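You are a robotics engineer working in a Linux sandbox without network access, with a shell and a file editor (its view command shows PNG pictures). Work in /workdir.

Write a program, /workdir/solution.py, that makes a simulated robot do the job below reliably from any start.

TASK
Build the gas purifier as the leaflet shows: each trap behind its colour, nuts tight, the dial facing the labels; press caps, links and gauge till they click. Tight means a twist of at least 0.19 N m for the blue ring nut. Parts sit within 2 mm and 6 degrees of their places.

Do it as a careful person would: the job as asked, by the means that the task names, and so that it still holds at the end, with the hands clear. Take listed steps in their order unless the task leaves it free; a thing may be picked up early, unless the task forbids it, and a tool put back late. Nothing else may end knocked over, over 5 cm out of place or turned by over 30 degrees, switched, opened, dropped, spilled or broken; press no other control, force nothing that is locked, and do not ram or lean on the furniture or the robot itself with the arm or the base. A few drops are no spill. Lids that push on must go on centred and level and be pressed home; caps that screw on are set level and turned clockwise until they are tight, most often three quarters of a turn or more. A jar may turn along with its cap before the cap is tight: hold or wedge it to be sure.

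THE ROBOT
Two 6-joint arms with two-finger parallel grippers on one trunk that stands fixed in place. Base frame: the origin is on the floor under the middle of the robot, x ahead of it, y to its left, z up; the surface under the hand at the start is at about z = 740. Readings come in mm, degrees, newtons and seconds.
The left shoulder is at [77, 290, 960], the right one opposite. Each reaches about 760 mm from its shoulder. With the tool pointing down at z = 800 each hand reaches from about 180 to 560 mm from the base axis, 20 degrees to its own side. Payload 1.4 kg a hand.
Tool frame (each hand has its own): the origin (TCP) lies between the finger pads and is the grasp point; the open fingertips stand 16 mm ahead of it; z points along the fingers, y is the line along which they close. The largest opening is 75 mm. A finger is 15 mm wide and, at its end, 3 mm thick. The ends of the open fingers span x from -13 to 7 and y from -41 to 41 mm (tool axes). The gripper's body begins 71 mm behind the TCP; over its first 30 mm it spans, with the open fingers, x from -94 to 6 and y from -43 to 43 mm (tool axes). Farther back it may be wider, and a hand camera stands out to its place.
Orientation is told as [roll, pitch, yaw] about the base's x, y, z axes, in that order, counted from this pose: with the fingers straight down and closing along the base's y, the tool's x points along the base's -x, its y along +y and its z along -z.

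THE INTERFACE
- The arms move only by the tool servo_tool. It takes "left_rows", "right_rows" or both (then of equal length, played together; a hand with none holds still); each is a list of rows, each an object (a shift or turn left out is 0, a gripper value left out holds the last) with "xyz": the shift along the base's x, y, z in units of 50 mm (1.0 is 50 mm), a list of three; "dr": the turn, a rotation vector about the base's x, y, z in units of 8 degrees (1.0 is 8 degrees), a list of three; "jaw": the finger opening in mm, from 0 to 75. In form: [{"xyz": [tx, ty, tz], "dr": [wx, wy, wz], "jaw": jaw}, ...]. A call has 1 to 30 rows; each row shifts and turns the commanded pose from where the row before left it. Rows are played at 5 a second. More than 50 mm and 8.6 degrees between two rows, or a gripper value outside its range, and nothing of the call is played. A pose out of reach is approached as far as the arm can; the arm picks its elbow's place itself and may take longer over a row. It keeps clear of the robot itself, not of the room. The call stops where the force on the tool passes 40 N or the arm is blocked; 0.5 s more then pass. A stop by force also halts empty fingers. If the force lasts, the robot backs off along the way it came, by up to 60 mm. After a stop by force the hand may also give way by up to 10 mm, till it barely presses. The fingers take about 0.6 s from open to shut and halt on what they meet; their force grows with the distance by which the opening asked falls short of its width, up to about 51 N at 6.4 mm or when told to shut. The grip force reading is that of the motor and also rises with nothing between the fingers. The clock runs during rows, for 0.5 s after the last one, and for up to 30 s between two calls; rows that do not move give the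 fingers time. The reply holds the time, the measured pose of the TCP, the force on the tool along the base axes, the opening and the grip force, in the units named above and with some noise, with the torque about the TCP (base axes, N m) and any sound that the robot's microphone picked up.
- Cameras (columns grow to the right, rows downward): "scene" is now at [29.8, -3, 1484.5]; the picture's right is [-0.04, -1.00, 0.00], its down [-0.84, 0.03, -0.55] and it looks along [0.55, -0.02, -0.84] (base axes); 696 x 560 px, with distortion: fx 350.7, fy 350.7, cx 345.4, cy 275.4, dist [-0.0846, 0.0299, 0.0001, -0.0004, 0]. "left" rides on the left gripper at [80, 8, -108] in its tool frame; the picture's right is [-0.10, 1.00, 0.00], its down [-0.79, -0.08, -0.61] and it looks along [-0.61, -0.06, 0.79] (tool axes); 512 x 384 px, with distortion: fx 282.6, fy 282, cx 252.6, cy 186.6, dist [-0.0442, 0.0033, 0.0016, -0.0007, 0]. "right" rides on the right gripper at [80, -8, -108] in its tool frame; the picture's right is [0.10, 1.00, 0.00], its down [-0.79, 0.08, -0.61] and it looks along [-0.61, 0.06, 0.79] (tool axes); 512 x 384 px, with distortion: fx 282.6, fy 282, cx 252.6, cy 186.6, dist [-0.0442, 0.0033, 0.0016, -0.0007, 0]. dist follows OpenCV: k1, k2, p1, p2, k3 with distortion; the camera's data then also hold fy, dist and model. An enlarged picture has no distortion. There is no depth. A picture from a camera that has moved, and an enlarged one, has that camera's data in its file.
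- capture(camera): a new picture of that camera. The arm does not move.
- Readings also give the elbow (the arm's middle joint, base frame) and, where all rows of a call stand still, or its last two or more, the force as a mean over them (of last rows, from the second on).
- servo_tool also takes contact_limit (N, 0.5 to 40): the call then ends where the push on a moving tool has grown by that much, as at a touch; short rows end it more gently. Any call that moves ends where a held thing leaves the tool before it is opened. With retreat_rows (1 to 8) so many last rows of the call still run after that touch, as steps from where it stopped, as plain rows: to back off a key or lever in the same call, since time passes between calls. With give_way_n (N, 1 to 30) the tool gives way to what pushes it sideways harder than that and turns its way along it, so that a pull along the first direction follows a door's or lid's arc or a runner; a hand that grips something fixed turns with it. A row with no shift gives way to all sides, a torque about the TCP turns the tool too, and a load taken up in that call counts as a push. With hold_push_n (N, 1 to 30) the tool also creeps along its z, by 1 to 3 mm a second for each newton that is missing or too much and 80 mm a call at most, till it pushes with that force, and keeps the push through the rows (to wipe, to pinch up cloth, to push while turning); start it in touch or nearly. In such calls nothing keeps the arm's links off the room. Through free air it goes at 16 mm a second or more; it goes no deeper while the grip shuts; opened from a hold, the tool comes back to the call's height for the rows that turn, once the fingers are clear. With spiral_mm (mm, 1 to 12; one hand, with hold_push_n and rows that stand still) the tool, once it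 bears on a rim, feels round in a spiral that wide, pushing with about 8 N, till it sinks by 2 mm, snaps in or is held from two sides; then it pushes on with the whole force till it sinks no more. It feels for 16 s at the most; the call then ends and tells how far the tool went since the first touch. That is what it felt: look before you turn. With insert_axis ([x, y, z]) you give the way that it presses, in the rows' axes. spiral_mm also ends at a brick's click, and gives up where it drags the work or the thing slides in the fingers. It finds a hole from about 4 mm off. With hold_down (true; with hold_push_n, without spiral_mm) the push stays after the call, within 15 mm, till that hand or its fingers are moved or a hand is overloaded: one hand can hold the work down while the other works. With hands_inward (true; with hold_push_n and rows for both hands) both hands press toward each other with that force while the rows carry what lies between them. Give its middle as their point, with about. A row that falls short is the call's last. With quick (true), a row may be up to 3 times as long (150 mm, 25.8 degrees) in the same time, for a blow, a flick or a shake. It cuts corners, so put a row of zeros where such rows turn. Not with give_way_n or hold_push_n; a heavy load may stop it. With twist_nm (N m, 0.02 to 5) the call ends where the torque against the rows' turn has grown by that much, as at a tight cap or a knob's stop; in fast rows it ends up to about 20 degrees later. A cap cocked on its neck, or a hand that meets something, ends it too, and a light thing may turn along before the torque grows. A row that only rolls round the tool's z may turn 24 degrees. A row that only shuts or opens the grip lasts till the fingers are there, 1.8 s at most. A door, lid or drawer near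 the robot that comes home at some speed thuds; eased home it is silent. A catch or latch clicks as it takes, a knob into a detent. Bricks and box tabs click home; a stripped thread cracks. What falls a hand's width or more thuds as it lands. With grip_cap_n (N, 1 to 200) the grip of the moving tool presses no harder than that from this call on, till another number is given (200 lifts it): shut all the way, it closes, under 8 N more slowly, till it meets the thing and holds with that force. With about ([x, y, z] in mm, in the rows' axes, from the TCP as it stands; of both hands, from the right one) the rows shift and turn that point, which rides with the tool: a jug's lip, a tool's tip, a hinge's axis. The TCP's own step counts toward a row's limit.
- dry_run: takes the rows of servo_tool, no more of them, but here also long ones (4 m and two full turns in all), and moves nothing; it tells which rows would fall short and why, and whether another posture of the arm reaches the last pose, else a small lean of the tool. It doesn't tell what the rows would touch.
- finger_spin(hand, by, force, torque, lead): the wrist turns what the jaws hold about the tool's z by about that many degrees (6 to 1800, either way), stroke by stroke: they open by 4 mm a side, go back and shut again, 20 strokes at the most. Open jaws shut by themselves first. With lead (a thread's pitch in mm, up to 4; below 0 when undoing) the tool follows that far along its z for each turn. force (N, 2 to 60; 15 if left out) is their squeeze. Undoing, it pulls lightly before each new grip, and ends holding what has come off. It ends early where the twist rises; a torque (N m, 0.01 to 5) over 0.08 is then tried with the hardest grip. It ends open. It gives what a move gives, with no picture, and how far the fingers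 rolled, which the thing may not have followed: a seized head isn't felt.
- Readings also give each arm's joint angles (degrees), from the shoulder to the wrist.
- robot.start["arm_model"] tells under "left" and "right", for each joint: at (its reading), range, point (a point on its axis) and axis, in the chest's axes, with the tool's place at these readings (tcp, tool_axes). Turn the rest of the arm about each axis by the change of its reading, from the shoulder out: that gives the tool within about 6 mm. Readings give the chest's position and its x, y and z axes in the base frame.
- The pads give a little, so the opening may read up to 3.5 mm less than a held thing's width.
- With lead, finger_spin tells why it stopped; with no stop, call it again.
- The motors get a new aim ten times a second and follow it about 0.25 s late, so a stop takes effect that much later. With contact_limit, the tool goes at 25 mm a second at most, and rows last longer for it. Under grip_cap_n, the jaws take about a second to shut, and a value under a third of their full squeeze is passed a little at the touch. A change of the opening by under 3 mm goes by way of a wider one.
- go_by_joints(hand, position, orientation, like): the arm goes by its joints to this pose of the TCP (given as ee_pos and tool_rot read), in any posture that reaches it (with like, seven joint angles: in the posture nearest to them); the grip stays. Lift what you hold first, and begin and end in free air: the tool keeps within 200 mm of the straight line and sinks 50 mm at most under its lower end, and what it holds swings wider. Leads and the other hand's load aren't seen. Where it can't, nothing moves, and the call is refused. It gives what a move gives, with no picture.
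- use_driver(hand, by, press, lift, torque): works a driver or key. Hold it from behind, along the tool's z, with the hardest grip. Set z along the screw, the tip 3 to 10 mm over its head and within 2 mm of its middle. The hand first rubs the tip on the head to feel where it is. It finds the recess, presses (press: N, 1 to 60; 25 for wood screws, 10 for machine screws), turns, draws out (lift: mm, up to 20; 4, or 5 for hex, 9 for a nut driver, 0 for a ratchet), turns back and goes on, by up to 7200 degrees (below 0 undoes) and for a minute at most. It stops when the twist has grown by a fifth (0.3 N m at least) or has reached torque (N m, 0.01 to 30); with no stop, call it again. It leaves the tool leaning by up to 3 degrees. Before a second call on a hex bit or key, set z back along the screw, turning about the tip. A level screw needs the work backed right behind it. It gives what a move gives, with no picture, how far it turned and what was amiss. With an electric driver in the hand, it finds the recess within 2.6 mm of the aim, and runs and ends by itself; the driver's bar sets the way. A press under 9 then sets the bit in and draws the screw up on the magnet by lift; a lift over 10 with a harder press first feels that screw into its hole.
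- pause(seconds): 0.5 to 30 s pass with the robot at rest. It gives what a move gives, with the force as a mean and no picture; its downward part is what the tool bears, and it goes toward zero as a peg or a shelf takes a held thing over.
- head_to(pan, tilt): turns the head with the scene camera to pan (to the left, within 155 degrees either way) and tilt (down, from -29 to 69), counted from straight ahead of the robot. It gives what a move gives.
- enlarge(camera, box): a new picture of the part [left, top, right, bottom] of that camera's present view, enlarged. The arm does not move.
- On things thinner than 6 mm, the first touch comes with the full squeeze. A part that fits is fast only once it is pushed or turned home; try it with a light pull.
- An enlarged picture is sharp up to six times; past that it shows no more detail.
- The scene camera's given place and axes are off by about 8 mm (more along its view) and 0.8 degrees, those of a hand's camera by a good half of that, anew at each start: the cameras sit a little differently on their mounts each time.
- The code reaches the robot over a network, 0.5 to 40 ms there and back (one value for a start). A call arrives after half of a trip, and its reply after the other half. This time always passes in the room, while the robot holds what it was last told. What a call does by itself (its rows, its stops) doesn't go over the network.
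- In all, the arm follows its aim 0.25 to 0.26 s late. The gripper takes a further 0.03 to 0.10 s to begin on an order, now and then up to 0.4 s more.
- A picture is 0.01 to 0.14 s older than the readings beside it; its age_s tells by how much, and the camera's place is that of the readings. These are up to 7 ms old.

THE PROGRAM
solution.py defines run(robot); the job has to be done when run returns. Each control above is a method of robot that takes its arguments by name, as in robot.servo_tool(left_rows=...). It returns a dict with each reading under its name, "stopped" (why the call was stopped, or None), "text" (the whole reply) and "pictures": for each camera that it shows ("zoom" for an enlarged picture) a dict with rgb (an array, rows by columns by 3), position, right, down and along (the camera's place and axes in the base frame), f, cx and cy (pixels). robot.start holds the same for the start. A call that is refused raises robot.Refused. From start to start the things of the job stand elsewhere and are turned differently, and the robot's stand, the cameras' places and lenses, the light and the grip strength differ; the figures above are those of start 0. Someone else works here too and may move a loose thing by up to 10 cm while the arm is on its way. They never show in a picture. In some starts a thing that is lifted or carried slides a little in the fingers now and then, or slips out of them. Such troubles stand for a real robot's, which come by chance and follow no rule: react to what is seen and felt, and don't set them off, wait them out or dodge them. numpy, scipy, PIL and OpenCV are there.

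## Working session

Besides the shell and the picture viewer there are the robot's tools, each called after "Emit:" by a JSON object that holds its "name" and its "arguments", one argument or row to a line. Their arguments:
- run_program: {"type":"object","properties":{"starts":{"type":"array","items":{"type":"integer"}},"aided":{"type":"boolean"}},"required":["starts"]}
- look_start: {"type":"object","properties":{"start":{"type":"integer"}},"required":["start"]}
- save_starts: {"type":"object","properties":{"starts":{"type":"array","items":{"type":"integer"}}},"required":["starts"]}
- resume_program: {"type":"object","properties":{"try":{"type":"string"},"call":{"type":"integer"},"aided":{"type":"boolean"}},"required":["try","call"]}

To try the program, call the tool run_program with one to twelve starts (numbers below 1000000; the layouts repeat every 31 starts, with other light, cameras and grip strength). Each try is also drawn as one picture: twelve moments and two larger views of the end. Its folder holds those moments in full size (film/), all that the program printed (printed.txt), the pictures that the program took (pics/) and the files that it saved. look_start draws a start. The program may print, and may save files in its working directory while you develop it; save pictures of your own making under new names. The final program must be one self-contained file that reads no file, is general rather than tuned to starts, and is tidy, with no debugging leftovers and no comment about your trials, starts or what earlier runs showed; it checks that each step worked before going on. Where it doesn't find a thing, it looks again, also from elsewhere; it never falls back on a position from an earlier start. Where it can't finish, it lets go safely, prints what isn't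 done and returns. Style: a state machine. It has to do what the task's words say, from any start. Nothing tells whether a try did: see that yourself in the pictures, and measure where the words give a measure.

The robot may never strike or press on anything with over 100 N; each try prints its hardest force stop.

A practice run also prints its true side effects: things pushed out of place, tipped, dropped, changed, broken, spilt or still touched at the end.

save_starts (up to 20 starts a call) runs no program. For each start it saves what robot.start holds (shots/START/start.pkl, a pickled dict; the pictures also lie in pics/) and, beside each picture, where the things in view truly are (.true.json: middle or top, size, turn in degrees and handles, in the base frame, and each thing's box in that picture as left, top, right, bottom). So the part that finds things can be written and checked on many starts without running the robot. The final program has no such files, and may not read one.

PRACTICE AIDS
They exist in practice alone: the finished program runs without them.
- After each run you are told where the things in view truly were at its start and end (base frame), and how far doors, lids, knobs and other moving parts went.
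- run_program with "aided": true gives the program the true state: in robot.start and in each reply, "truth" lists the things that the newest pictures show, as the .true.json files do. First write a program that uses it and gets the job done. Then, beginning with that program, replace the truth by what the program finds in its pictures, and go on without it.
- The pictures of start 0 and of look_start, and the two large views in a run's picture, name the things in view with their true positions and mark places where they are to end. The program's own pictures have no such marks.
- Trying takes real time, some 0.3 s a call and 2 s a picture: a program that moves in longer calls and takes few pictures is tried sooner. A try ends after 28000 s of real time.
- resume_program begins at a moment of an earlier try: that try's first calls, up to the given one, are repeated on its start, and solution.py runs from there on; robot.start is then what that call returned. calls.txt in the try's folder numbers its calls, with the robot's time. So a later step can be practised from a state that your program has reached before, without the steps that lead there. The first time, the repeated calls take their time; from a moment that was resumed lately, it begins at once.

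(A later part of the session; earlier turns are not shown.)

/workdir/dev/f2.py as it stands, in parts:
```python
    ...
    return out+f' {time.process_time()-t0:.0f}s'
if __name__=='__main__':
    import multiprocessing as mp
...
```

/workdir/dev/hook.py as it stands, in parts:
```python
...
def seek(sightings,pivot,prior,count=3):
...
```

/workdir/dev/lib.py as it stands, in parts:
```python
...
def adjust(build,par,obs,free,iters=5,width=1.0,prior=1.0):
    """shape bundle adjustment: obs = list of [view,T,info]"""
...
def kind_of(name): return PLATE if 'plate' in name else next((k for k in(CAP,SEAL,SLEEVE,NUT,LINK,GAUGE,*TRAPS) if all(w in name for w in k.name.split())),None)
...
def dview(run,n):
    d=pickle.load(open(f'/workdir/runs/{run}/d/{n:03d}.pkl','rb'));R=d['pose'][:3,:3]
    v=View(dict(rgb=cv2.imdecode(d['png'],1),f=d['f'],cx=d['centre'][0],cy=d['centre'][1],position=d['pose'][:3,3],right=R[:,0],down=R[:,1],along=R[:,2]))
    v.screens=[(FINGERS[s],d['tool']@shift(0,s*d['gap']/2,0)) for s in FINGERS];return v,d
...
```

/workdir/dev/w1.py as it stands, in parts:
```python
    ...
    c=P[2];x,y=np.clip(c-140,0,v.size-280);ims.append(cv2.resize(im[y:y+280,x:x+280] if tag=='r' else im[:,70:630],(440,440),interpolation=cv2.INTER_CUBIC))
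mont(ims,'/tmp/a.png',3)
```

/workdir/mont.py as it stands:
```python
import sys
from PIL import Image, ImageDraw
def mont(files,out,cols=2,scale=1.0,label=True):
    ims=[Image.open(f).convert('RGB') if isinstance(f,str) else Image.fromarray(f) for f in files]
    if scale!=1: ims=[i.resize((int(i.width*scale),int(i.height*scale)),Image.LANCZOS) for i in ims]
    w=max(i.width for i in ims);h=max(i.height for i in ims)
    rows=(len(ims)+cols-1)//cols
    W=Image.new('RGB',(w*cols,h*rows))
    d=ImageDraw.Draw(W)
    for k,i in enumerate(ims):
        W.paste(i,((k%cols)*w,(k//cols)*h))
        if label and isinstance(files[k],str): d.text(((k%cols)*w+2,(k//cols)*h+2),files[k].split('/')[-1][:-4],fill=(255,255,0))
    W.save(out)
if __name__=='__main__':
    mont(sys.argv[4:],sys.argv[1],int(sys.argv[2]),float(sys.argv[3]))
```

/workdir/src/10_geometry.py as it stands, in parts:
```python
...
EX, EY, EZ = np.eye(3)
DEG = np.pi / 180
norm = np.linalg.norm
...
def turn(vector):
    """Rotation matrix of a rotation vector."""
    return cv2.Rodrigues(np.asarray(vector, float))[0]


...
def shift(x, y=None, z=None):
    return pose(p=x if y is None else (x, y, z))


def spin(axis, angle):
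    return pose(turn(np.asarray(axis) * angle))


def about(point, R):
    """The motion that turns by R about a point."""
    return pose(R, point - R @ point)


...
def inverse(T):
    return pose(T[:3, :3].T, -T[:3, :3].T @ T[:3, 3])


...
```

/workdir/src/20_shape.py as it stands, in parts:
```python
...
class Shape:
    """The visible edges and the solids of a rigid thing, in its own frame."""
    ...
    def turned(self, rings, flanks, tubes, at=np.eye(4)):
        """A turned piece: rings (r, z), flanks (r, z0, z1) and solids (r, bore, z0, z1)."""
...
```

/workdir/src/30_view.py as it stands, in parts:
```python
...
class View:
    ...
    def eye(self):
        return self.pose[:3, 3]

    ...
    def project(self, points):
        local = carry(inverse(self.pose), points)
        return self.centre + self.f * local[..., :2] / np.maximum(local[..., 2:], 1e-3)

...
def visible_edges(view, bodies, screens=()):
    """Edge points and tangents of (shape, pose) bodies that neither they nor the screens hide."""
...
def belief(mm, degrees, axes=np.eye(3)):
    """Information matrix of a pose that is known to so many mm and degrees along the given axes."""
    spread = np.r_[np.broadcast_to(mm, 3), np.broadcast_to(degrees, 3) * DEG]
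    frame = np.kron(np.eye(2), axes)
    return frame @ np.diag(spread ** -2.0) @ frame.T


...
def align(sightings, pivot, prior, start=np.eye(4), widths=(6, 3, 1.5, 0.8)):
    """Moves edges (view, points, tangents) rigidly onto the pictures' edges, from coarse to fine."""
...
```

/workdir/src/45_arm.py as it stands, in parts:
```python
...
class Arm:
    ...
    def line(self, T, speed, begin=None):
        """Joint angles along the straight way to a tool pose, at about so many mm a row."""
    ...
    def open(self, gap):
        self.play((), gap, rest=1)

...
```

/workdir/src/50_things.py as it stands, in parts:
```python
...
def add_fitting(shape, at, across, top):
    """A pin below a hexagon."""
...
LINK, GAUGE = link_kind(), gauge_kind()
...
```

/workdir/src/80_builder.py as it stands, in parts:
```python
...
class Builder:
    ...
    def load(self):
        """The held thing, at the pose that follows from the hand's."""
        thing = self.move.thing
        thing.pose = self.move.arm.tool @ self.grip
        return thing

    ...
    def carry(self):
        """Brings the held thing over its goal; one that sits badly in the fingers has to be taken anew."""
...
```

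```bash
cd /workdir && W=140 ./R 038_start83 0 2000 2 | tail -60
```

```text
INSERT c259
 miss [-0.7 -2.1 7.7][-0.5 0.3 0.2] #64 0.68/204 F [-0.6 -0.4 -1.5] true[0.1 -1.1 0.3]1
 miss [1.3 1 -0.6][0.1 -0.2 0.1] #65 0.68/204 F [0.1 -0.3 0.1] true[-0.5 -0.6 0.6]1
 #67 check 0.72/256 [-0.2 0.4 -5.4][-0.2 0.2 -0]
 plate 0.70 MISSING gauge #69
MOVE link right cost2.7 g80 [297 -80 760] p20>20 seat [503 12 762] 
 #71 approach 0.61/170 [0.6 0.5 -1][0.1 -0.3 0.2]
 gap 5.60
 #72 see_load 0.61/93 [-0.6 -0.9 1.5][1.3 -4.7 0.4]
 miss [-2.4 0.7 31.4][0.8 -4.9 0.9] #73 0.62/95 F [0.5 0.7 0] true[58.6 -417.6 -53.4]0
INSERT c297
 miss [-3.3 -2.3 11.5][-1.3 0.2 -0.3] #74 0.63/95 F [0.1 1.3 2.3] true[57.7 -415.4 -33.6]0
 ! heard: snap
 #76 check 0.62/153 [-0.4 0 1.4][-0.2 -0.3 0]
 plate 0.66 MISSING gauge #78
MOVE link right cost2.8 g89 [556 -404 760] p15>15 table [320 60 740] 
 #80 approach 0.66/181 [0.2 0.4 -0.8][-0.2 -0.2 -0.1]
 gap 6.00
 #81 see_load 0.70/96 [-0.2 -0.3 -0.1][2.4 -2.1 -0.3]
 miss [4 -0.9 20.1][2.4 -2.2 -0.1] #82 0.66/100 F [-1.3 -1.5 -0.2] true[-0 -1.3 1.9]2
SET_DOWN c332
 miss [-1.1 0.8 5.3][-0.1 -0 0.2] #83 0.66/100 F [0.7 0.5 0.5] true[0.3 -1.8 1.6]3
 miss [0.9 -1.1 1.1][-0.4 0 0] #84 0.63/99 F [0.1 0.6 0.6] true[0.3 -2 1.9]3
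 plate 0.66 MISSING gauge #86
MOVE link left cost1.0 g83 [321 56 760] p10>10 seat [498 96 762] 
 #88 approach 0.51/180 [0.4 -0.5 -1.7][-0.1 -0.2 0.1]
 gap 6.00
 #89 see_load 0.58/88 [-0.1 1.8 1.2][-0.6 -2.2 0]
 miss [-1 0.2 33][-0.6 -2 0] #90 0.56/92 F [-1 0.1 0] true[-0.1 0 1]2
INSERT c365
 miss [0.5 1.5 14.7][-0.1 0.2 0.2] #91 0.59/92 F [-0.1 1.2 -0.4] true[-0.3 -0 0.3]1
 ! heard: snap
 #93 check 0.53/157 [0.1 -0.1 0.4][0.1 0.2 -0]
 plate 0.63 MISSING gauge #95
SEARCH c385
MOVE sleeve left cost1.3 g13 [618 132 785] p31>31 table [320 -20 740] 
 #100 absorb 0.35/480 [0.5 0.4 0.4][0 -0.3 0.1]
 #101 approach 0.55/306 [0.2 0.3 -0.9][0.1 0.1 -0]
 gap 34.80
 #102 see_load 0.56/327 [-1.2 1.9 1.3][-0.2 -0.5 -0]
 miss [-2.9 5.7 22.3][-0.1 -0.2 0.3] #103 0.57/333 F [-0.6 1 0.1] true[1 -1.8 -1.2]1
SET_DOWN c415
 miss [-3.2 0.8 5.2][-0.2 0.2 -0.3] #104 0.57/334 F [0.2 -0.3 -0.3] true[1 -2 -1]2
 miss [1.5 1.1 2.4][0.2 0.4 -0.4] #105 0.57/333 F [-0.1 -0.5 0.1] true[1.1 -1.9 -1.3]2
 plate 0.63 -gauge(0.01) MISSING gauge #109
SEARCH c439
 plate 0.63 -gauge(0.01) MISSING gauge #113
SEARCH c454
 plate 0.63 -gauge(0.02) MISSING gauge #116
SEARCH c466
 plate 0.63 -gauge(0.19) MISSING gauge #126
SEARCH c499
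 plate 0.63 -gauge(0.00) MISSING gauge #130
SEARCH c514
 plate 0.63 -gauge(0.01) MISSING gauge #134
SEARCH c529
 plate 0.63 -gauge(-0.13) MISSING gauge #149
SEARCH c578
 plate 0.63 -gauge(0.02) MISSING gauge #161
END cpu 294.00 MB 208
```

```bash
cd /workdir && grep -n -i "gauge" runs/038_start83/log.txt | head -8 | cut -c1-260; ./V 038_start83 1 1200 95; grep -i gauge runs/038_start83/*.txt | grep -v log.txt | head -3 | cut -c1-300
```

```text
4:   plate 0.75  +cap[ 490. -402.  747.]/0(0.79) +cap[ 639. -344.  747.]/0(0.78) +seal[392. 434. 757.]/0(0.77) +seal[393. 282. 757.]/0(0.76) +seal[393. 358. 757.]/0(0.73) +cap[ 472. -241.  755.]/0(0.67) +nut[ 399. -175.  757.]/0(0.67) +nut[ 400. -327.  757.]/0
28:   plate 0.75  MISSING gauge #18
45:   plate 0.75  MISSING gauge #27
64:   plate 0.75  MISSING gauge #38
74:   plate 0.76 [-21.2  18.2  -0. ][ 0. -0. -2.] MISSING gauge #41
91:   plate 0.76  MISSING gauge #50
108:   plate 0.77  MISSING gauge #59
128:   plate 0.70  MISSING gauge #69
```

View /tmp/a.jpg

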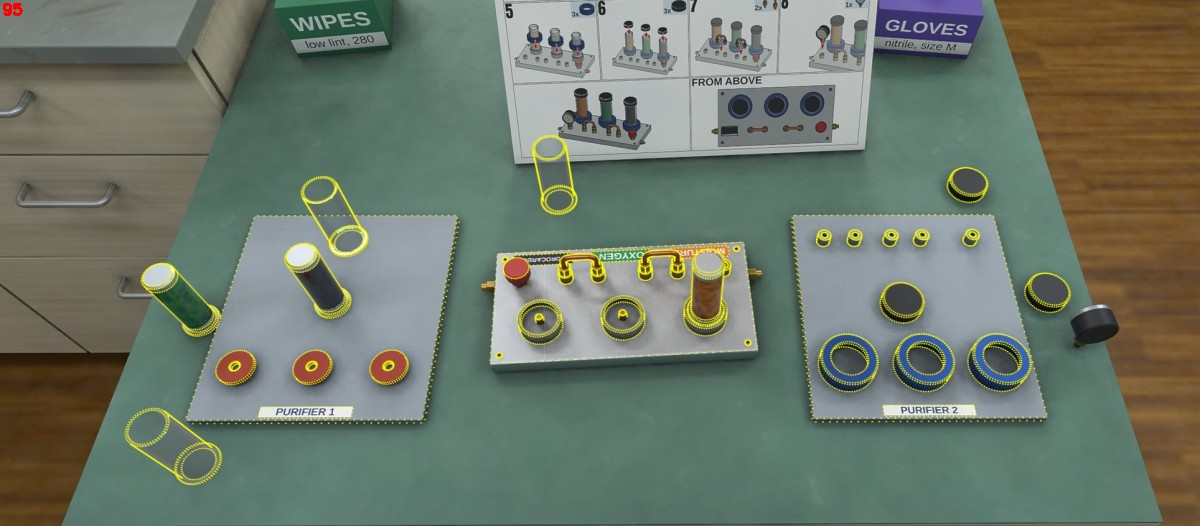

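```bash
cd /workdir && for r in runs/038_* runs/034_*; do awk -v r=${r##*/} '/^MOVE/{g=($2=="gauge");if(g)printf "\n%s %s %s %s %s: ",r,$3,$5,$(NF-4),$(NF-3)} g&&/see_load/{printf "%s %s ",$1,$3}' $r/log.txt; done | cut -c1-150
```

```text
038_start64 right g8 p50>15 table: 
038_start64 right g105 p34>34 table: #89 0.47/167 
038_start64 right g251 p18>20 table: #98 0.70/200 
038_start64 right g166 p42>48 table: #107 0.68/131 
038_start64 left g194 p17>17 seat: #116 0.62/153 
038_start64 left g194 p17>17 seat: #141 0.61/137 
038_start64 left g194 p17>17 table: #194 0.55/139 
038_start64 left g211 p32>59 seat: #212 0.65/121 
038_start77 left g145 p7>28 table: 
038_start77 left g146 p6>15 table: 
038_start80 right g193 table [: 
038_start80 right g11 table [: #34 0.68/119 
038_start84 right g9 table [: #47 0.62/101 
038_start84 left g35 p24>24 seat: #56 0.63/127 
038_start88 left g61 p51>51 table: #21 0.62/181 
038_start89 right g16 p49>48 table: 
038_start91 right g175 p38>38 table: #86 0.66/146 
038_start91 left g170 p0>0 seat: #97 0.67/114 
034_start32 right g31 p41>15 table: 
034_start32 right g34 p35>16 table: #293 0.37/110 #294 0.42/114 
034_start32 left g31 p15>15 seat: 
034_start32 left g31 p15>15 seat: 
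034_start32 left g31 p15>15 seat: 
034_start32 left g30 p28>28 seat: #310 0.36/78 #311 0.47/48 
034_start32 left g48 p0>0 table: #317 0.64/111 
034_start32 left g143 p42>48 table: 
034_start32 right g177 p42>48 table: #329 0.61/107 
034_start32 left g155 p37>54 table: 
034_start32 left g154 p40>49 seat: #339 0.55/175 
034_start34 right g9 p12>0 table: #258 0.64/89 
034_start34 right g147 p0>0 table: 
034_start34 right g148 p8>8 table: 
034_start34 left g32 p0>0 table: 
034_start34 right g32 p0>0 table: 
034_start34 left g10 p8>8 table: 
034_start34 right g33 p8>8 table: 
```

```bash
cd /workdir/dev && cat > g2.py <<'E'
from lib import *
OBS=[('038_start64',n) for n in(89,98,107,116,141,194,212)]+[('038_start80',34),('038_start84',47),('038_start84',56),('038_start88',21),('038_start91',86),('038_start91',97)]+[('034_start32',n) for n in(293,310,317,329,339)]+[('034_start34',258)]
def cut(v,T,size=230,pts=True):
    P=v.project(carry(T,GAUGE.corners));c=(P.min(0)+P.max(0))/2;half=np.ptp(P,axis=0).max()*.62;k=size/2/half
    M=np.array([[k,0,size/2-k*c[0]],[0,k,size/2-k*c[1]]]);im=cv2.warpAffine(v.rgb,M,(size,size),flags=cv2.INTER_CUBIC)
    for u,w in v.project(visible_edges(v,[(GAUGE.shape,T)])[0])[:999*pts]*k+M[:,2]: cv2.circle(im,(int(u*16),int(w*16)),7,(255,255,0),-1,cv2.LINE_AA,4)
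    return im
if __name__=='__main__':
    ims=[]
    for run,n in OBS:
        v,d=dview(run,n);ims.append(cut(v,d['T'],200))
    mont(ims,'/tmp/a.png',7)
E
python3 g2.py
```

```text
(no output)
```

View /tmp/a.png

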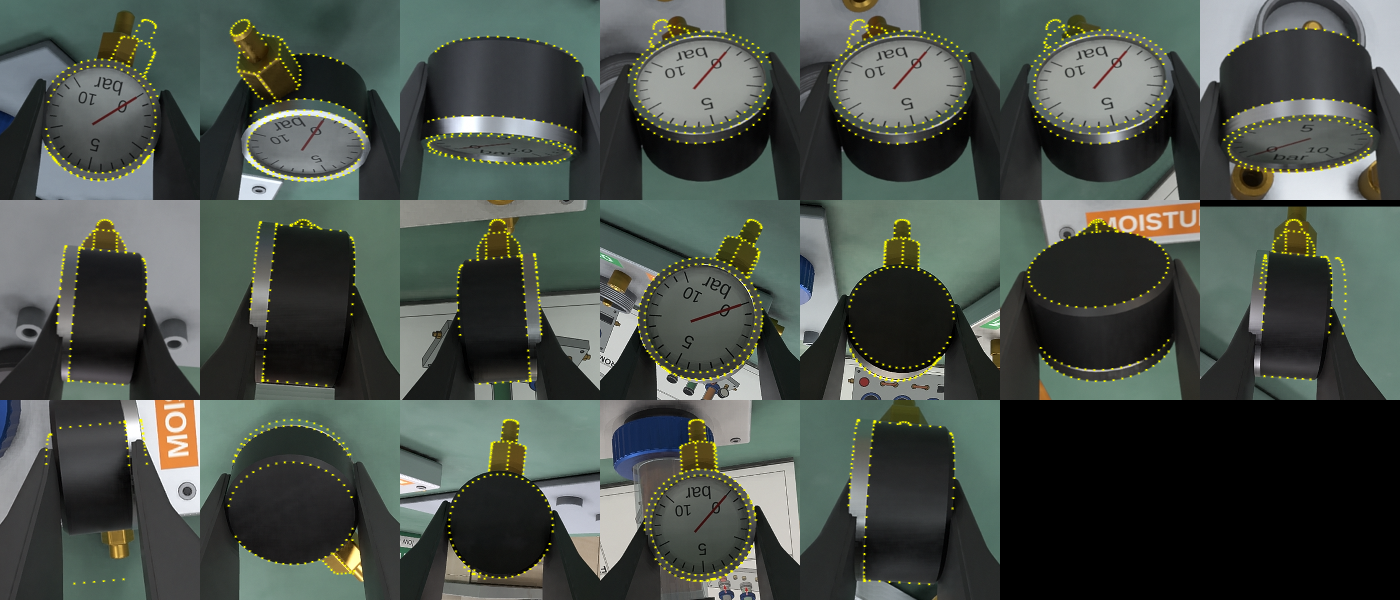

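```bash
cd /workdir/dev && cat > g3.py <<'E'
from g2 import *
def build(p):
    p=O(p);shape=Shape();add_fitting(shape,np.eye(4),p.hex,23);case=shift(0,0,p.h)@spin(EX,np.pi/2)
    shape.turned([(p.r0,p.z0),(p.r1,p.z1),(p.r2,p.z2),(p.r3,p.z3),(p.r4,p.z4)],[(p.rf,-9.4,8)],[(18.3,0,-10.8,8),(19.7,0,-9.2,10.8),(18.5,0,8,11.6)],case)
    N=shift(0,-12,p.h)@spin(EY,p.a*.2)
    for s in(-1,1): shape.line(carry(N,(s*p.w,0,-1)),carry(N,(s*p.w,0,-14)),0.9)
    return shape
par=dict(hex=7.45,h=42,r0=18.45,z0=-10.9,r1=19.8,z1=-9.4,r2=20.1,z2=8,r3=19.8,z3=11.2,r4=17.9,z4=12,rf=19.8,a=np.pi/4/.2,w=.35)
obs=[];S=build(par);ims=[]
for run,n in OBS:
    if n in(293,310,317,258): continue
    v,d=dview(run,n);tool=d['tool'];fs=[]
    for a in range(-24,25,6):
        T=d['T']@about(42*EZ,turn(a*DEG*EY));f=seek([(v,*visible_edges(v,[(S,T)]))],carry(T,42*EZ),belief(2,4));fs.append((f.score,a,f.motion@T))
    print(n,' '.join(f'{f[0]:.2f}' for f in fs));obs.append([v,max(fs,key=lambda f:f[0])[2],belief(2,3)])
adjust(build,par,obs,[k for k in par if k not in('rf','z0')],6,1.2)
GAUGE.shape=build(par)
mont([cut(v,T,200) for v,T,_ in obs],'/tmp/a.png',8)
E
python3 g3.py
```

```text
89 0.39 0.52 0.51 0.51 0.38 0.34 0.33 0.33 0.33
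98 0.44 0.48 0.60 0.60 0.61 0.59 0.59 0.41 0.41
107 0.50 0.50 0.51 0.48 0.50 0.49 0.51 0.53 0.52
116 0.56 0.55 0.53 0.54 0.60 0.62 0.63 0.62 0.58
141 0.55 0.55 0.54 0.53 0.59 0.63 0.63 0.60 0.56
194 0.50 0.52 0.48 0.49 0.57 0.58 0.58 0.59 0.54
212 0.48 0.49 0.51 0.48 0.49 0.48 0.49 0.48 0.49
34 0.54 0.54 0.49 0.45 0.53 0.43 0.40 0.43 0.43
47 0.53 0.52 0.51 0.52 0.50 0.44 0.41 0.40 0.40
56 0.44 0.43 0.42 0.48 0.51 0.53 0.45 0.47 0.55
21 0.34 0.32 0.34 0.50 0.52 0.49 0.49 0.35 0.35
86 0.52 0.54 0.54 0.69 0.69 0.69 0.68 0.50 0.50
97 0.54 0.53 0.55 0.59 0.59 0.59 0.59 0.55 0.54
329 0.47 0.50 0.42 0.68 0.62 0.62 0.62 0.38 0.38
339 0.33 0.33 0.50 0.55 0.54 0.53 0.38 0.35 0.33
score 0.631 hex=7.44(0.04) h=41.59(0.10) r0=18.38(0.06) r1=19.78(0.05) z1=-9.38(0.05) r2=20.05(0.06) z2=8.11(0.05) r3=20.03(0.05) z3=11.84(0.05) r4=17.65(0.04) z4=11.96(0.05) a=4.03(0.03) w=0.40(0.04)
```

View /tmp/a.png

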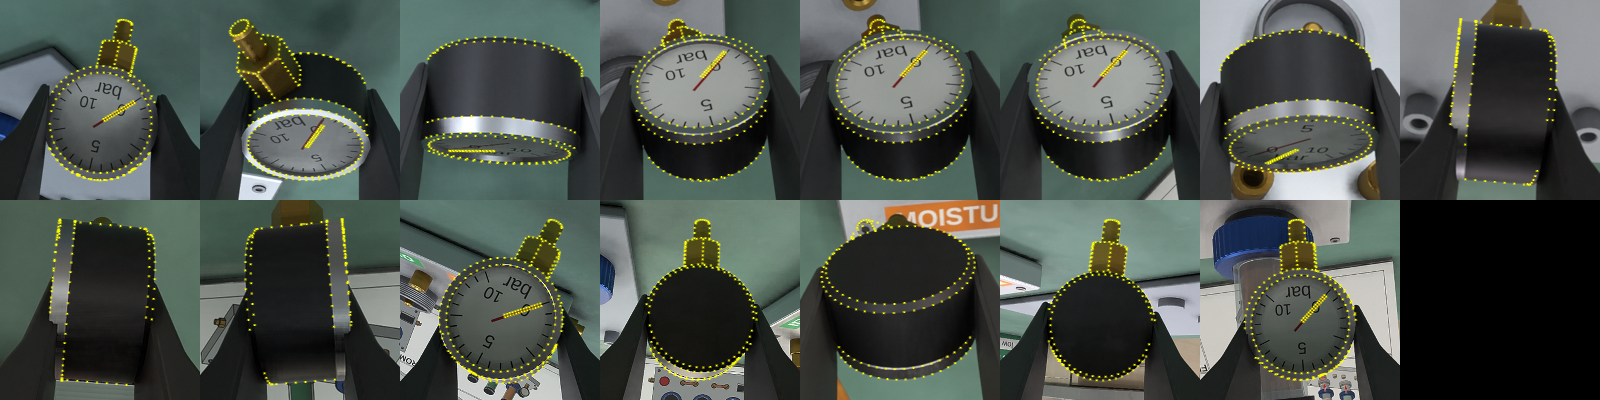

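```bash
cd /workdir/dev && cat > g4.py <<'E'
from g2 import *
def cutk(v,k,T,size=230,pts=True):
    P=v.project(carry(T,k.corners));c=(P.min(0)+P.max(0))/2;half=np.ptp(P,axis=0).max()*.58;s=size/2/half
    M=np.array([[s,0,size/2-s*c[0]],[0,s,size/2-s*c[1]]]);im=cv2.warpAffine(v.rgb,M,(size,size),flags=cv2.INTER_AREA)
    for u,w in v.project(visible_edges(v,[(k.shape,T)])[0])[:999*pts:2]*s+M[:,2]: cv2.circle(im,(int(u*16),int(w*16)),7,(255,255,0),-1,cv2.LINE_AA,4)
    return im
if __name__=='__main__':
  ims=[]
  for f in sorted(glob.glob('/workdir/runs/03[48]*/d/*.pkl')):
    run,n=f.split('/')[3],int(f[-7:-4]);d=pickle.load(open(f,'rb'))
    if d['who']!='approach' or d['kind'] in('link','gauge','seal'): continue
    k=kind_of(d['kind']);T=d['T'];lying=T[2,2]<.99
    v,d=dview(run,n);r=[]
    for U in(T,T@about(k.middle,turn(np.pi*EY))):
        m=carry(U,k.middle);g=seek([(v,*visible_edges(v,[(k.shape,U)]))],m,belief((3,3,1.2),2.5));r.append(g)
    if lying or r[1].score>r[0].score-.1:
        print(len(ims),run[2:],n,k.name,f'{np.degrees(np.arccos(T[2,2])):.0f}',*[f'{g.score:.2f}/{g.count}' for g in r]);ims.append(cutk(v,k,T,200))
  mont(ims[:32],'/tmp/a.png',8)
E
python3 g4.py
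```

```text
0 4_start32 135 sleeve 0 0.54/369 0.53/384
1 4_start32 144 sleeve 1 0.54/382 0.54/397
2 4_start33 182 sleeve 1 0.52/369 0.47/386
3 4_start33 203 sleeve 91 0.50/402 0.48/402
4 4_start33 207 sleeve 91 0.50/402 0.49/402
5 4_start33 211 sleeve 91 0.52/402 0.49/402
6 4_start37 78 green trap 93 0.49/196 0.36/187
7 4_start37 97 sleeve 0 0.47/382 0.43/396
8 4_start41 137 sleeve 0 0.53/402 0.44/402
9 4_start53 194 cap 19 0.77/134 0.57/153
10 8_start64 20 sleeve 92 0.46/402 0.40/402
11 8_start64 29 sleeve 92 0.60/402 0.51/402
12 8_start77 17 orange trap 91 0.66/268 0.43/204
13 8_start77 46 sleeve 90 0.40/402 0.47/402
14 8_start77 98 sleeve 179 0.64/402 0.48/402
15 8_start77 112 sleeve 92 0.66/336 0.55/353
16 8_start83 20 orange trap 73 0.49/244 0.44/260
17 8_start83 44 orange trap 88 0.51/242 0.39/260
18 8_start83 53 orange trap 91 0.55/239 0.48/232
19 8_start89 20 sleeve 87 0.47/402 0.43/402
20 8_start89 36 sleeve 92 0.43/402 0.40/402
```

View /tmp/a.png

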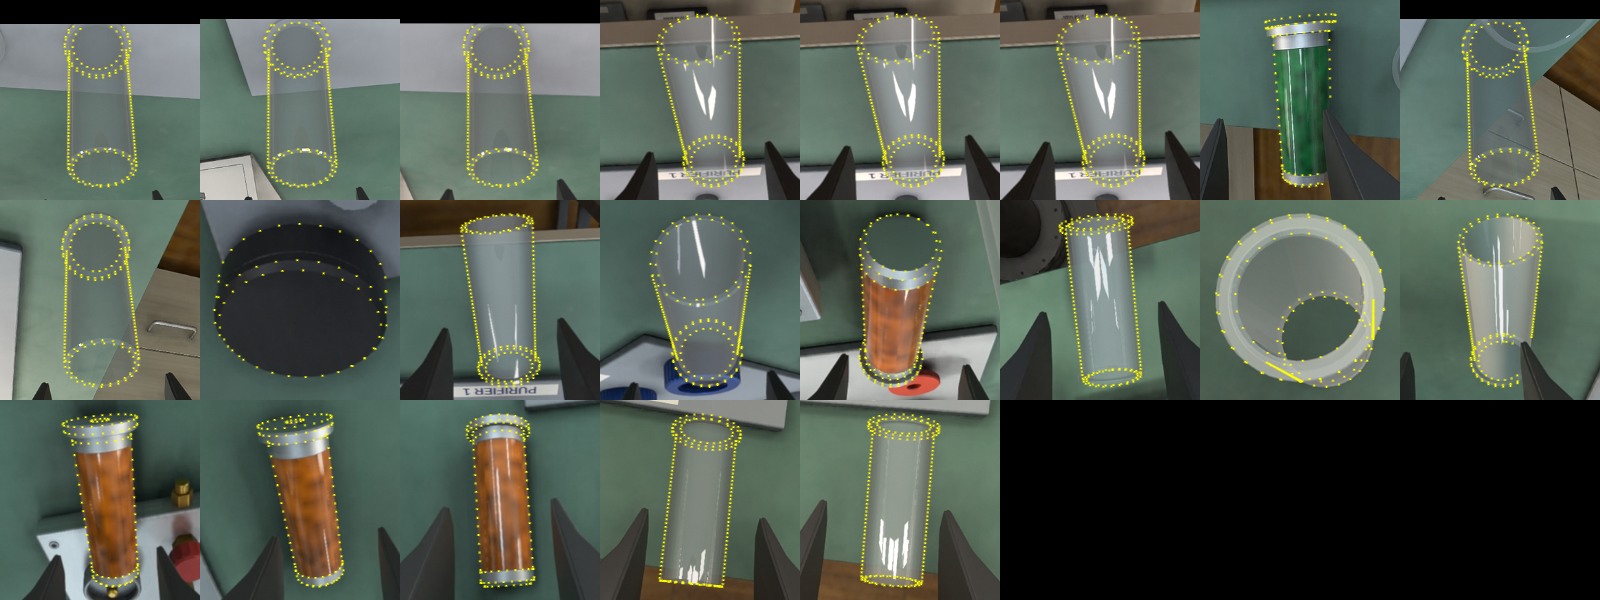

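```bash
cd /workdir && grep -n -A22 "def set_down" /tmp/src_bak_2120/80_builder.py; for s in 83 89 77 64 85; do grep -h reconsider runs/038_start$s/log.txt | head -5 | sed 's/  */ /g'; done; ./V 038_start86 1 900 $(ls runs/038_start86/v | grep head | tail -1 | cut -c1-3); cp /tmp/a.jpg /tmp/b.jpg; ./V 038_start88 1 900 $(ls runs/038_start88/v | grep head | tail -1 | cut -c1-3); python3 -c "
import cv2,numpy as np
cv2.imwrite('/tmp/a.jpg',np.vstack([cv2.imread('/tmp/b.jpg'),cv2.imread('/tmp/a.jpg')]))"
```

```text
371:    def set_down(self):
372-        arm, thing = self.move.arm, self.move.thing
373-        arm.run_up(self.tool_for(6))
374-        lean = self.miss()[3:] * (1, 1, 0)
375-        arm.run_up(about(self.move.goal[:3, 3], turn(-lean)) @ self.tool_for(6), 9)
376-        self.miss()
377-        T = self.load.pose
378-        self.let_go(PICK_SPARE + 6, 45 + max(thing.corners[:, 2].max() - arm.tool[2, 3] - 10, 0))
379-        thing.pose, thing.examined = shift(*(T - self.move.goal)[:2, 3], 0) @ self.move.goal, False
380-        self.scene.loose.append(thing)
381-        return State.LOOK
382-
383-    def insert(self):
384-        """Dabs the part at its seat, correcting what the camera sees it miss by, till it goes in."""
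385-        arm, job = self.move.arm, self.move.job
386-        hunch = Hunch(unit(self.load.middle - (arm.tool @ arm.mount)[:3, 3]))
387-        arm.run_up(self.tool_for(job.entry + 4))
388-        self.bias -= 0.7 * np.clip(self.miss()[:3] - (job.entry + 4) * EZ, -4, 4)
389-        for _ in range(MOST_DABS):
390-            aim = hunch.best()
391-            arm.run_up(shift(*aim, 0) @ self.tool_for(job.entry + 4), 7 + job.entry - job.caught)
392-            if job.clicks and self.clicked():
393-                return State.RELEASE
 reconsider [467.2 184. 764.5]/104(0.30) [462.4 186.8 770.5]/74(0.35) #16
 reconsider [654.2 321.9 756.5]/92(0.37) [654.4 321.7 756.2]/91(0.41) #43
 reconsider [322. 180.8 756.5]/92(0.29) [322.1 181. 756.4]/92(0.35) #52
 reconsider [374.7 232.4 759.2]/92(0.29) [376.4 232.6 759.3]/92(0.35) #16
 reconsider [372.4 231.3 762.6]/87(0.31) [374.5 232. 759.3]/92(0.29) #24
 reconsider [373.6 231.8 760.1]/91(0.31) [376.5 232.1 759.3]/92(0.36) #32
 reconsider [ 430.1 -346.7 764.1]/13(0.44) [ 430.5 -347.1 763.1]/13(0.41) #47
 reconsider [ 605.2 -439.1 764. ]/13(0.51) [ 604.9 -438.9 763.2]/14(0.49) #57
 reconsider [365.5 138.9 756.5]/92(0.35) [365.6 138.4 756. ]/91(0.37) #16
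 reconsider [242.3 222.1 759.2]/92(0.29) [234.6 222.9 759.3]/90(0.37) #42
 reconsider [654. 340.4 784.9]/0(0.42) [652.9 340. 787.3]/178(0.35) #94
 reconsider [620.9 281.6 759.2]/92(0.48) [620.9 281.5 759.2]/92(0.50) #111
 reconsider [299.4 304.2 778. ]/21(0.31) [309.4 301.4 773.8]/21(0.28) #142
 reconsider [272.4 371.8 759.2]/92(0.30) [272.9 372.3 759.3]/92(0.37) #16
 reconsider [338.4 -62. 759.2]/92(0.35) [338.3 -61.7 759.5]/92(0.42) #28
 reconsider [600.5 -51.5 761. ]/2(0.38) [601. -51.2 760.1]/0(0.42) #65
 reconsider [ 687.4 -184.6 755.5]/65(0.49) [ 659.3 -171.8 770.9]/0(0.46) #84
 reconsider [366.1 -77.6 751.9]/92(0.43) [366.1 -77.5 751.9]/92(0.47) #96
 reconsider [ 379.3 -160.4 784.9]/0(0.64) [ 379.3 -160.4 785. ]/1(0.54) #39
```

View /tmp/a.jpg

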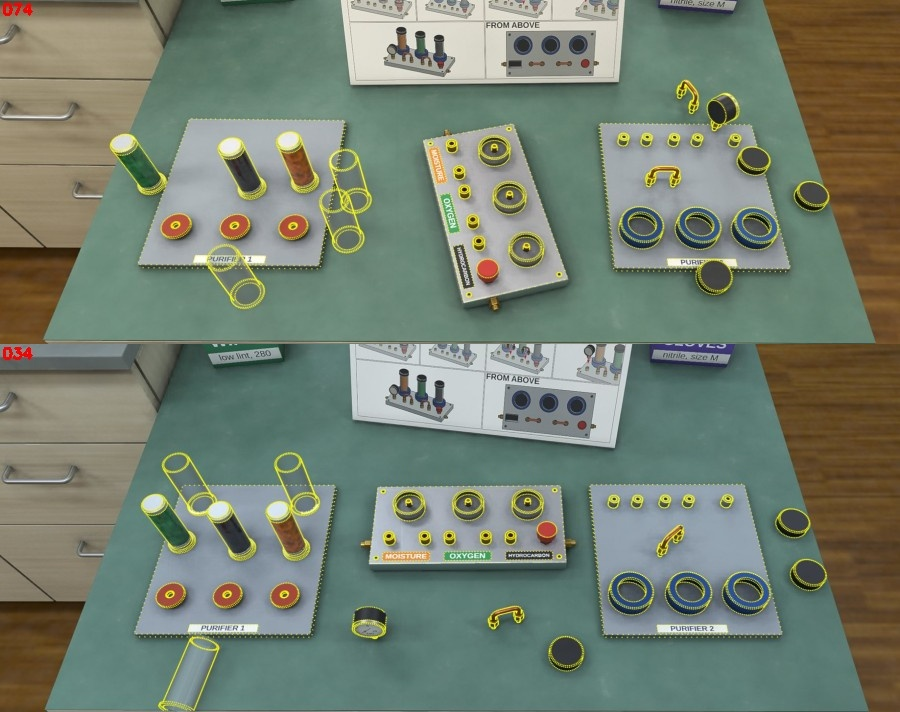

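```bash
cd /workdir && W=130 ./R 038_start89 60 175 2; W=130 ./R 038_start83 160 260 1 | grep -A3 MOVE; sed -n 122,127p runs/038_start89/calls.txt | cut -c1-200
```

```text
MOVE sleeve right cost7.5 g16 [376 233 759] p43>48 seat [609 -105 778] 
 #20 approach 0.47/402 [-0.8 0.1 2.2][-0.2 4.2 -0.3]
SETBACK GRASP the straight way is out of reach
MOVE sleeve right cost6.5 g15 [372 231 763] p44>44 seat [609 -105 778] 
 reconsider [372.4 231.3 762.6]/87(0.31) [374.5 232 759.3]/92(0.29) #24
MOVE sleeve left cost11.2 g25 [374 232 759] p18>74 table [420 40 740] 
 #28 approach 0.41/402 [2.3 0.5 2.3][0.2 -1.3 -0.6]
SETBACK GRASP the fingers missed the sleeve
MOVE sleeve left cost11.4 g25 [374 232 760] p17>74 table [420 40 740] 
 reconsider [373.6 231.8 760.1]/91(0.31) [376.5 232.1 759.3]/92(0.36) #32
MOVE sleeve right cost7.8 g17 [376 232 759] p39>54 seat [609 -105 778] 
 #36 approach 0.43/402 [0.1 -0.1 -0.8][3.7 0.3 0.1]
 gap 34.80
 #37 see_load 0.44/323 [1.2 0.4 0.6][0.2 0.3 0.4]
 #38 see_load 0.42/321 [0.5 0.2 0.1][-0.2 0.3 -3.3]
 miss [-4.2 3.7 102.1][-0.1 1.5 -2.8] #39 0.45/319 F [0.3 1 -0.7] true[-2.8 -1.6 2]2
INSERT c163
 miss [-1.7 -1 87.7][0 0 -3.7] #40 0.43/322 F [-0.9 0.1 -0.3] true[-1.3 -0.9 1.4]1
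 miss [-1.9 -1.3 75.8][-0.1 0.6 -3.4] #41 0.43/321 F [-0.7 0.5 0.4] true[-1.6 -0.7 1.3]1
 #43 check 0.39/402 [-0.9 -0.4 -2.6][-2.7 4 0]
MOVE orange trap left cost8.3 g20 [654 322 756] p20>2 table [320 225 758] 
 reconsider [654.2 321.9 756.5]/92(0.37) [654.4 321.7 756.2]/91(0.41) #43
 #44 approach 0.51/240 [0.4 0 -1.1][-3.3 -0 -0.9]
 gap 28.80
--
MOVE orange trap left cost4.4 g16 [322 181 756] p43>48 table [320 20 740] 
 reconsider [322 180.8 756.5]/92(0.29) [322.1 181 756.4]/92(0.35) #52
 #53 approach 0.55/239 [0 0.2 -0.6][-1 0 -0.1]
 gap 28.60
--
MOVE orange trap right cost0.2 g10 [319 22 785] p8>8 seat [449 -33 773] 
 #61 approach 0.74/266 [0.2 0.8 -0.2][0.4 -0.3 -0]
 gap 28.50
 #62 see_load 0.65/201 [-0.2 0 0.4][-0.2 -0.3 0]
122 168.5 s servo_tool
123 168.6 s enlarge
124 168.6 s enlarge
125 168.6 s enlarge
126 168.7 s enlarge
127 168.7 s enlarge
```

```bash
cd /workdir && grep -n -B8 -A3 "missed the sleeve" runs/038_start89/log.txt | cut -c1-150; sed -n 112,121p runs/038_start89/calls.txt | cut -c1-100; ./V 038_start89 3 480 28 37 40
```

```text
46-   #25 follow_plate 0.80/1321 [-0.  0. -0.][ 0.  0. -0.]
47-   plate 0.80   #26
48-CHOOSE c109 t148
49-MOVE sleeve left cost11.2 g25 [374. 232. 759.] p18>74 table [420.  40. 740.] 
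50-APPROACH c109 t148
51-   #27 absorb 0.50/914 [ 0.1  0.8 -0. ][-0.1  0.1 -0.1]
52-   #28 approach 0.41/402 [2.3 0.5 2.3][ 0.2 -1.3 -0.6]
53-GRASP c115 t155
54:SETBACK GRASP the fingers missed the sleeve
55-RECOVER c118 t160
56-LOOK c121 t165
57-   #29 follow_plate 0.80/1321 [ 0. -0. -0.][0. 0. 0.]
112 154.6 s servo_tool
113 155.3 s servo_tool
114 155.3 s enlarge
115 155.4 s enlarge
116 157.3 s servo_tool
117 159.5 s servo_tool
118 160.4 s servo_tool
119 161.1 s go_by_joints
120 162.3 s servo_tool
121 165.4 s servo_tool
```

View /tmp/a.jpg

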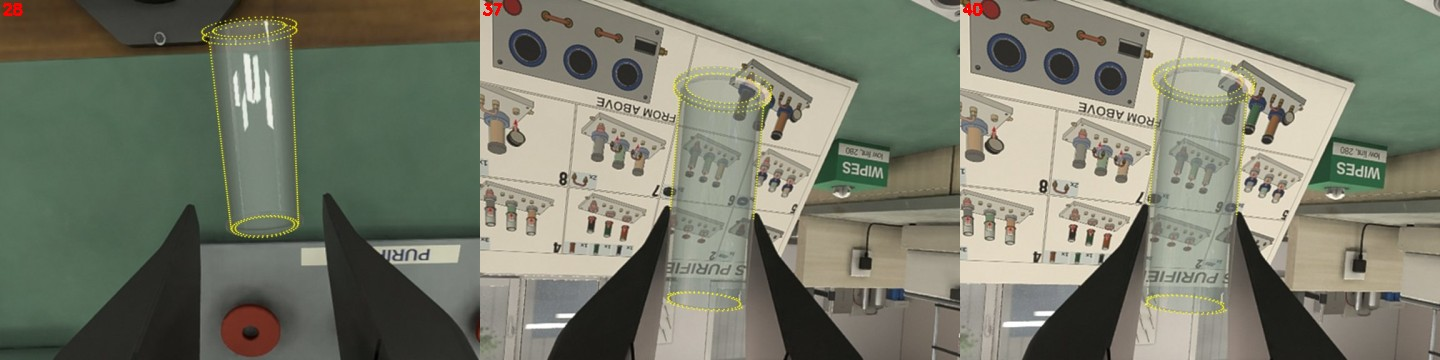

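```bash
cd /workdir/dev && cat > g5.py <<'E'
from g4 import *
out=[]
for f in sorted(glob.glob('/workdir/runs/03[48]*/d/*.pkl')):
    run,n=f.split('/')[3],int(f[-7:-4]);d=pickle.load(open(f,'rb'))
    if d['who']=='check' or d['kind']!='sleeve': continue
    k=kind_of(d['kind']);T=d['T'];v,d=dview(run,n);r=[]
    for U in(T,T@about(k.middle,turn(np.pi*EY))):
        m=carry(U,k.middle);P,D=visible_edges(v,[(k.shape,U)]);g=seek([(v,P,D)],m,belief((3,3,1.2),2.5))
        rim=norm(carry(inverse(U),P)[:,:2],axis=1)>19
        r+=[g.score,align([(v,P[rim],D[rim])],m,belief(1,.3),g.motion,(2,1)).score]
    out.append(f"{run[-2:]}.{n}{d['who'][0]}{np.degrees(np.arccos(T[2,2])):.0f} {100*r[0]:.0f}/{100*r[2]:.0f} {100*r[1]:.0f}/{100*r[3]:.0f}")
print(' | '.join(out))
E
python3 g5.py
```

```text
32.135a0 54/53 27/18 | 32.136s0 49/38 53/21 | 32.137s0 51/40 56/19 | 32.144a1 54/54 38/20 | 32.145s1 55/42 53/34 | 32.146s1 55/44 53/32 | 32.154s0 42/36 48/19 | 32.156s0 43/36 50/17 | 33.182a1 52/47 29/16 | 33.183s0 45/35 51/22 | 33.185s0 45/36 51/21 | 33.192a1 68/48 55/16 | 33.193s0 49/40 55/15 | 33.194s0 49/40 55/15 | 33.203a91 50/48 20/11 | 33.207a91 50/49 21/10 | 33.211a91 52/49 21/10 | 34.100s0 37/32 34/14 | 34.107a1 66/49 52/23 | 34.108s1 47/38 43/27 | 34.109s1 48/40 43/27 | 34.116a1 70/52 51/12 | 34.117s0 45/43 40/20 | 34.118s0 45/43 39/19 | 37.97a0 47/43 40/24 | 37.98s1 43/34 47/14 | 37.100s1 43/34 49/18 | 37.107a0 59/47 58/8 | 37.108s0 56/45 59/28 | 37.109s0 57/47 60/27 | 37.116a0 65/48 58/9 | 37.117s1 56/45 62/19 | 37.118s1 57/46 63/18 | 41.128a1 66/55 49/13 | 41.129s0 49/43 48/22 | 41.130s1 50/43 49/24 | 41.137a0 53/44 53/22 | 41.138s1 48/38 58/12 | 41.139s1 46/38 56/12 | 41.147s0 46/38 51/24 | 41.148s0 47/38 55/24 | 53.127a1 58/44 47/12 | 53.128s1 46/38 47/32 | 53.129s1 47/36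 47/31 | 53.136a1 65/50 47/22 | 53.137s0 40/37 35/23 | 53.138s0 39/39 34/26 | 53.139s0 40/37 35/25 | 53.146a1 61/45 50/9 | 53.148s0 48/42 47/23 | 53.149s0 48/41 49/22 | 64.20a92 46/40 25/23 | 64.21s93 50/40 35/15 | 64.22s92 51/40 36/16 | 64.29a92 60/51 32/12 | 64.30s1 61/43 70/1 | 64.31s1 61/42 71/2 | 64.37a1 69/51 53/12 | 64.38s0 57/42 60/18 | 64.39s0 57/46 59/17 | 77.46a90 40/47 13/23 | 77.98a179 64/48 83/2 | 77.99s92 55/43 66/22 | 77.100s92 54/42 66/22 | 77.112a92 66/55 44/14 | 77.113s2 53/37 45/13 | 77.114s2 54/36 45/10 | 83.101a0 57/43 50/25 | 83.102s0 56/50 64/37 | 83.103s0 57/51 62/40 | 89.20a87 47/43 34/28 | 89.36a92 43/40 35/8
```

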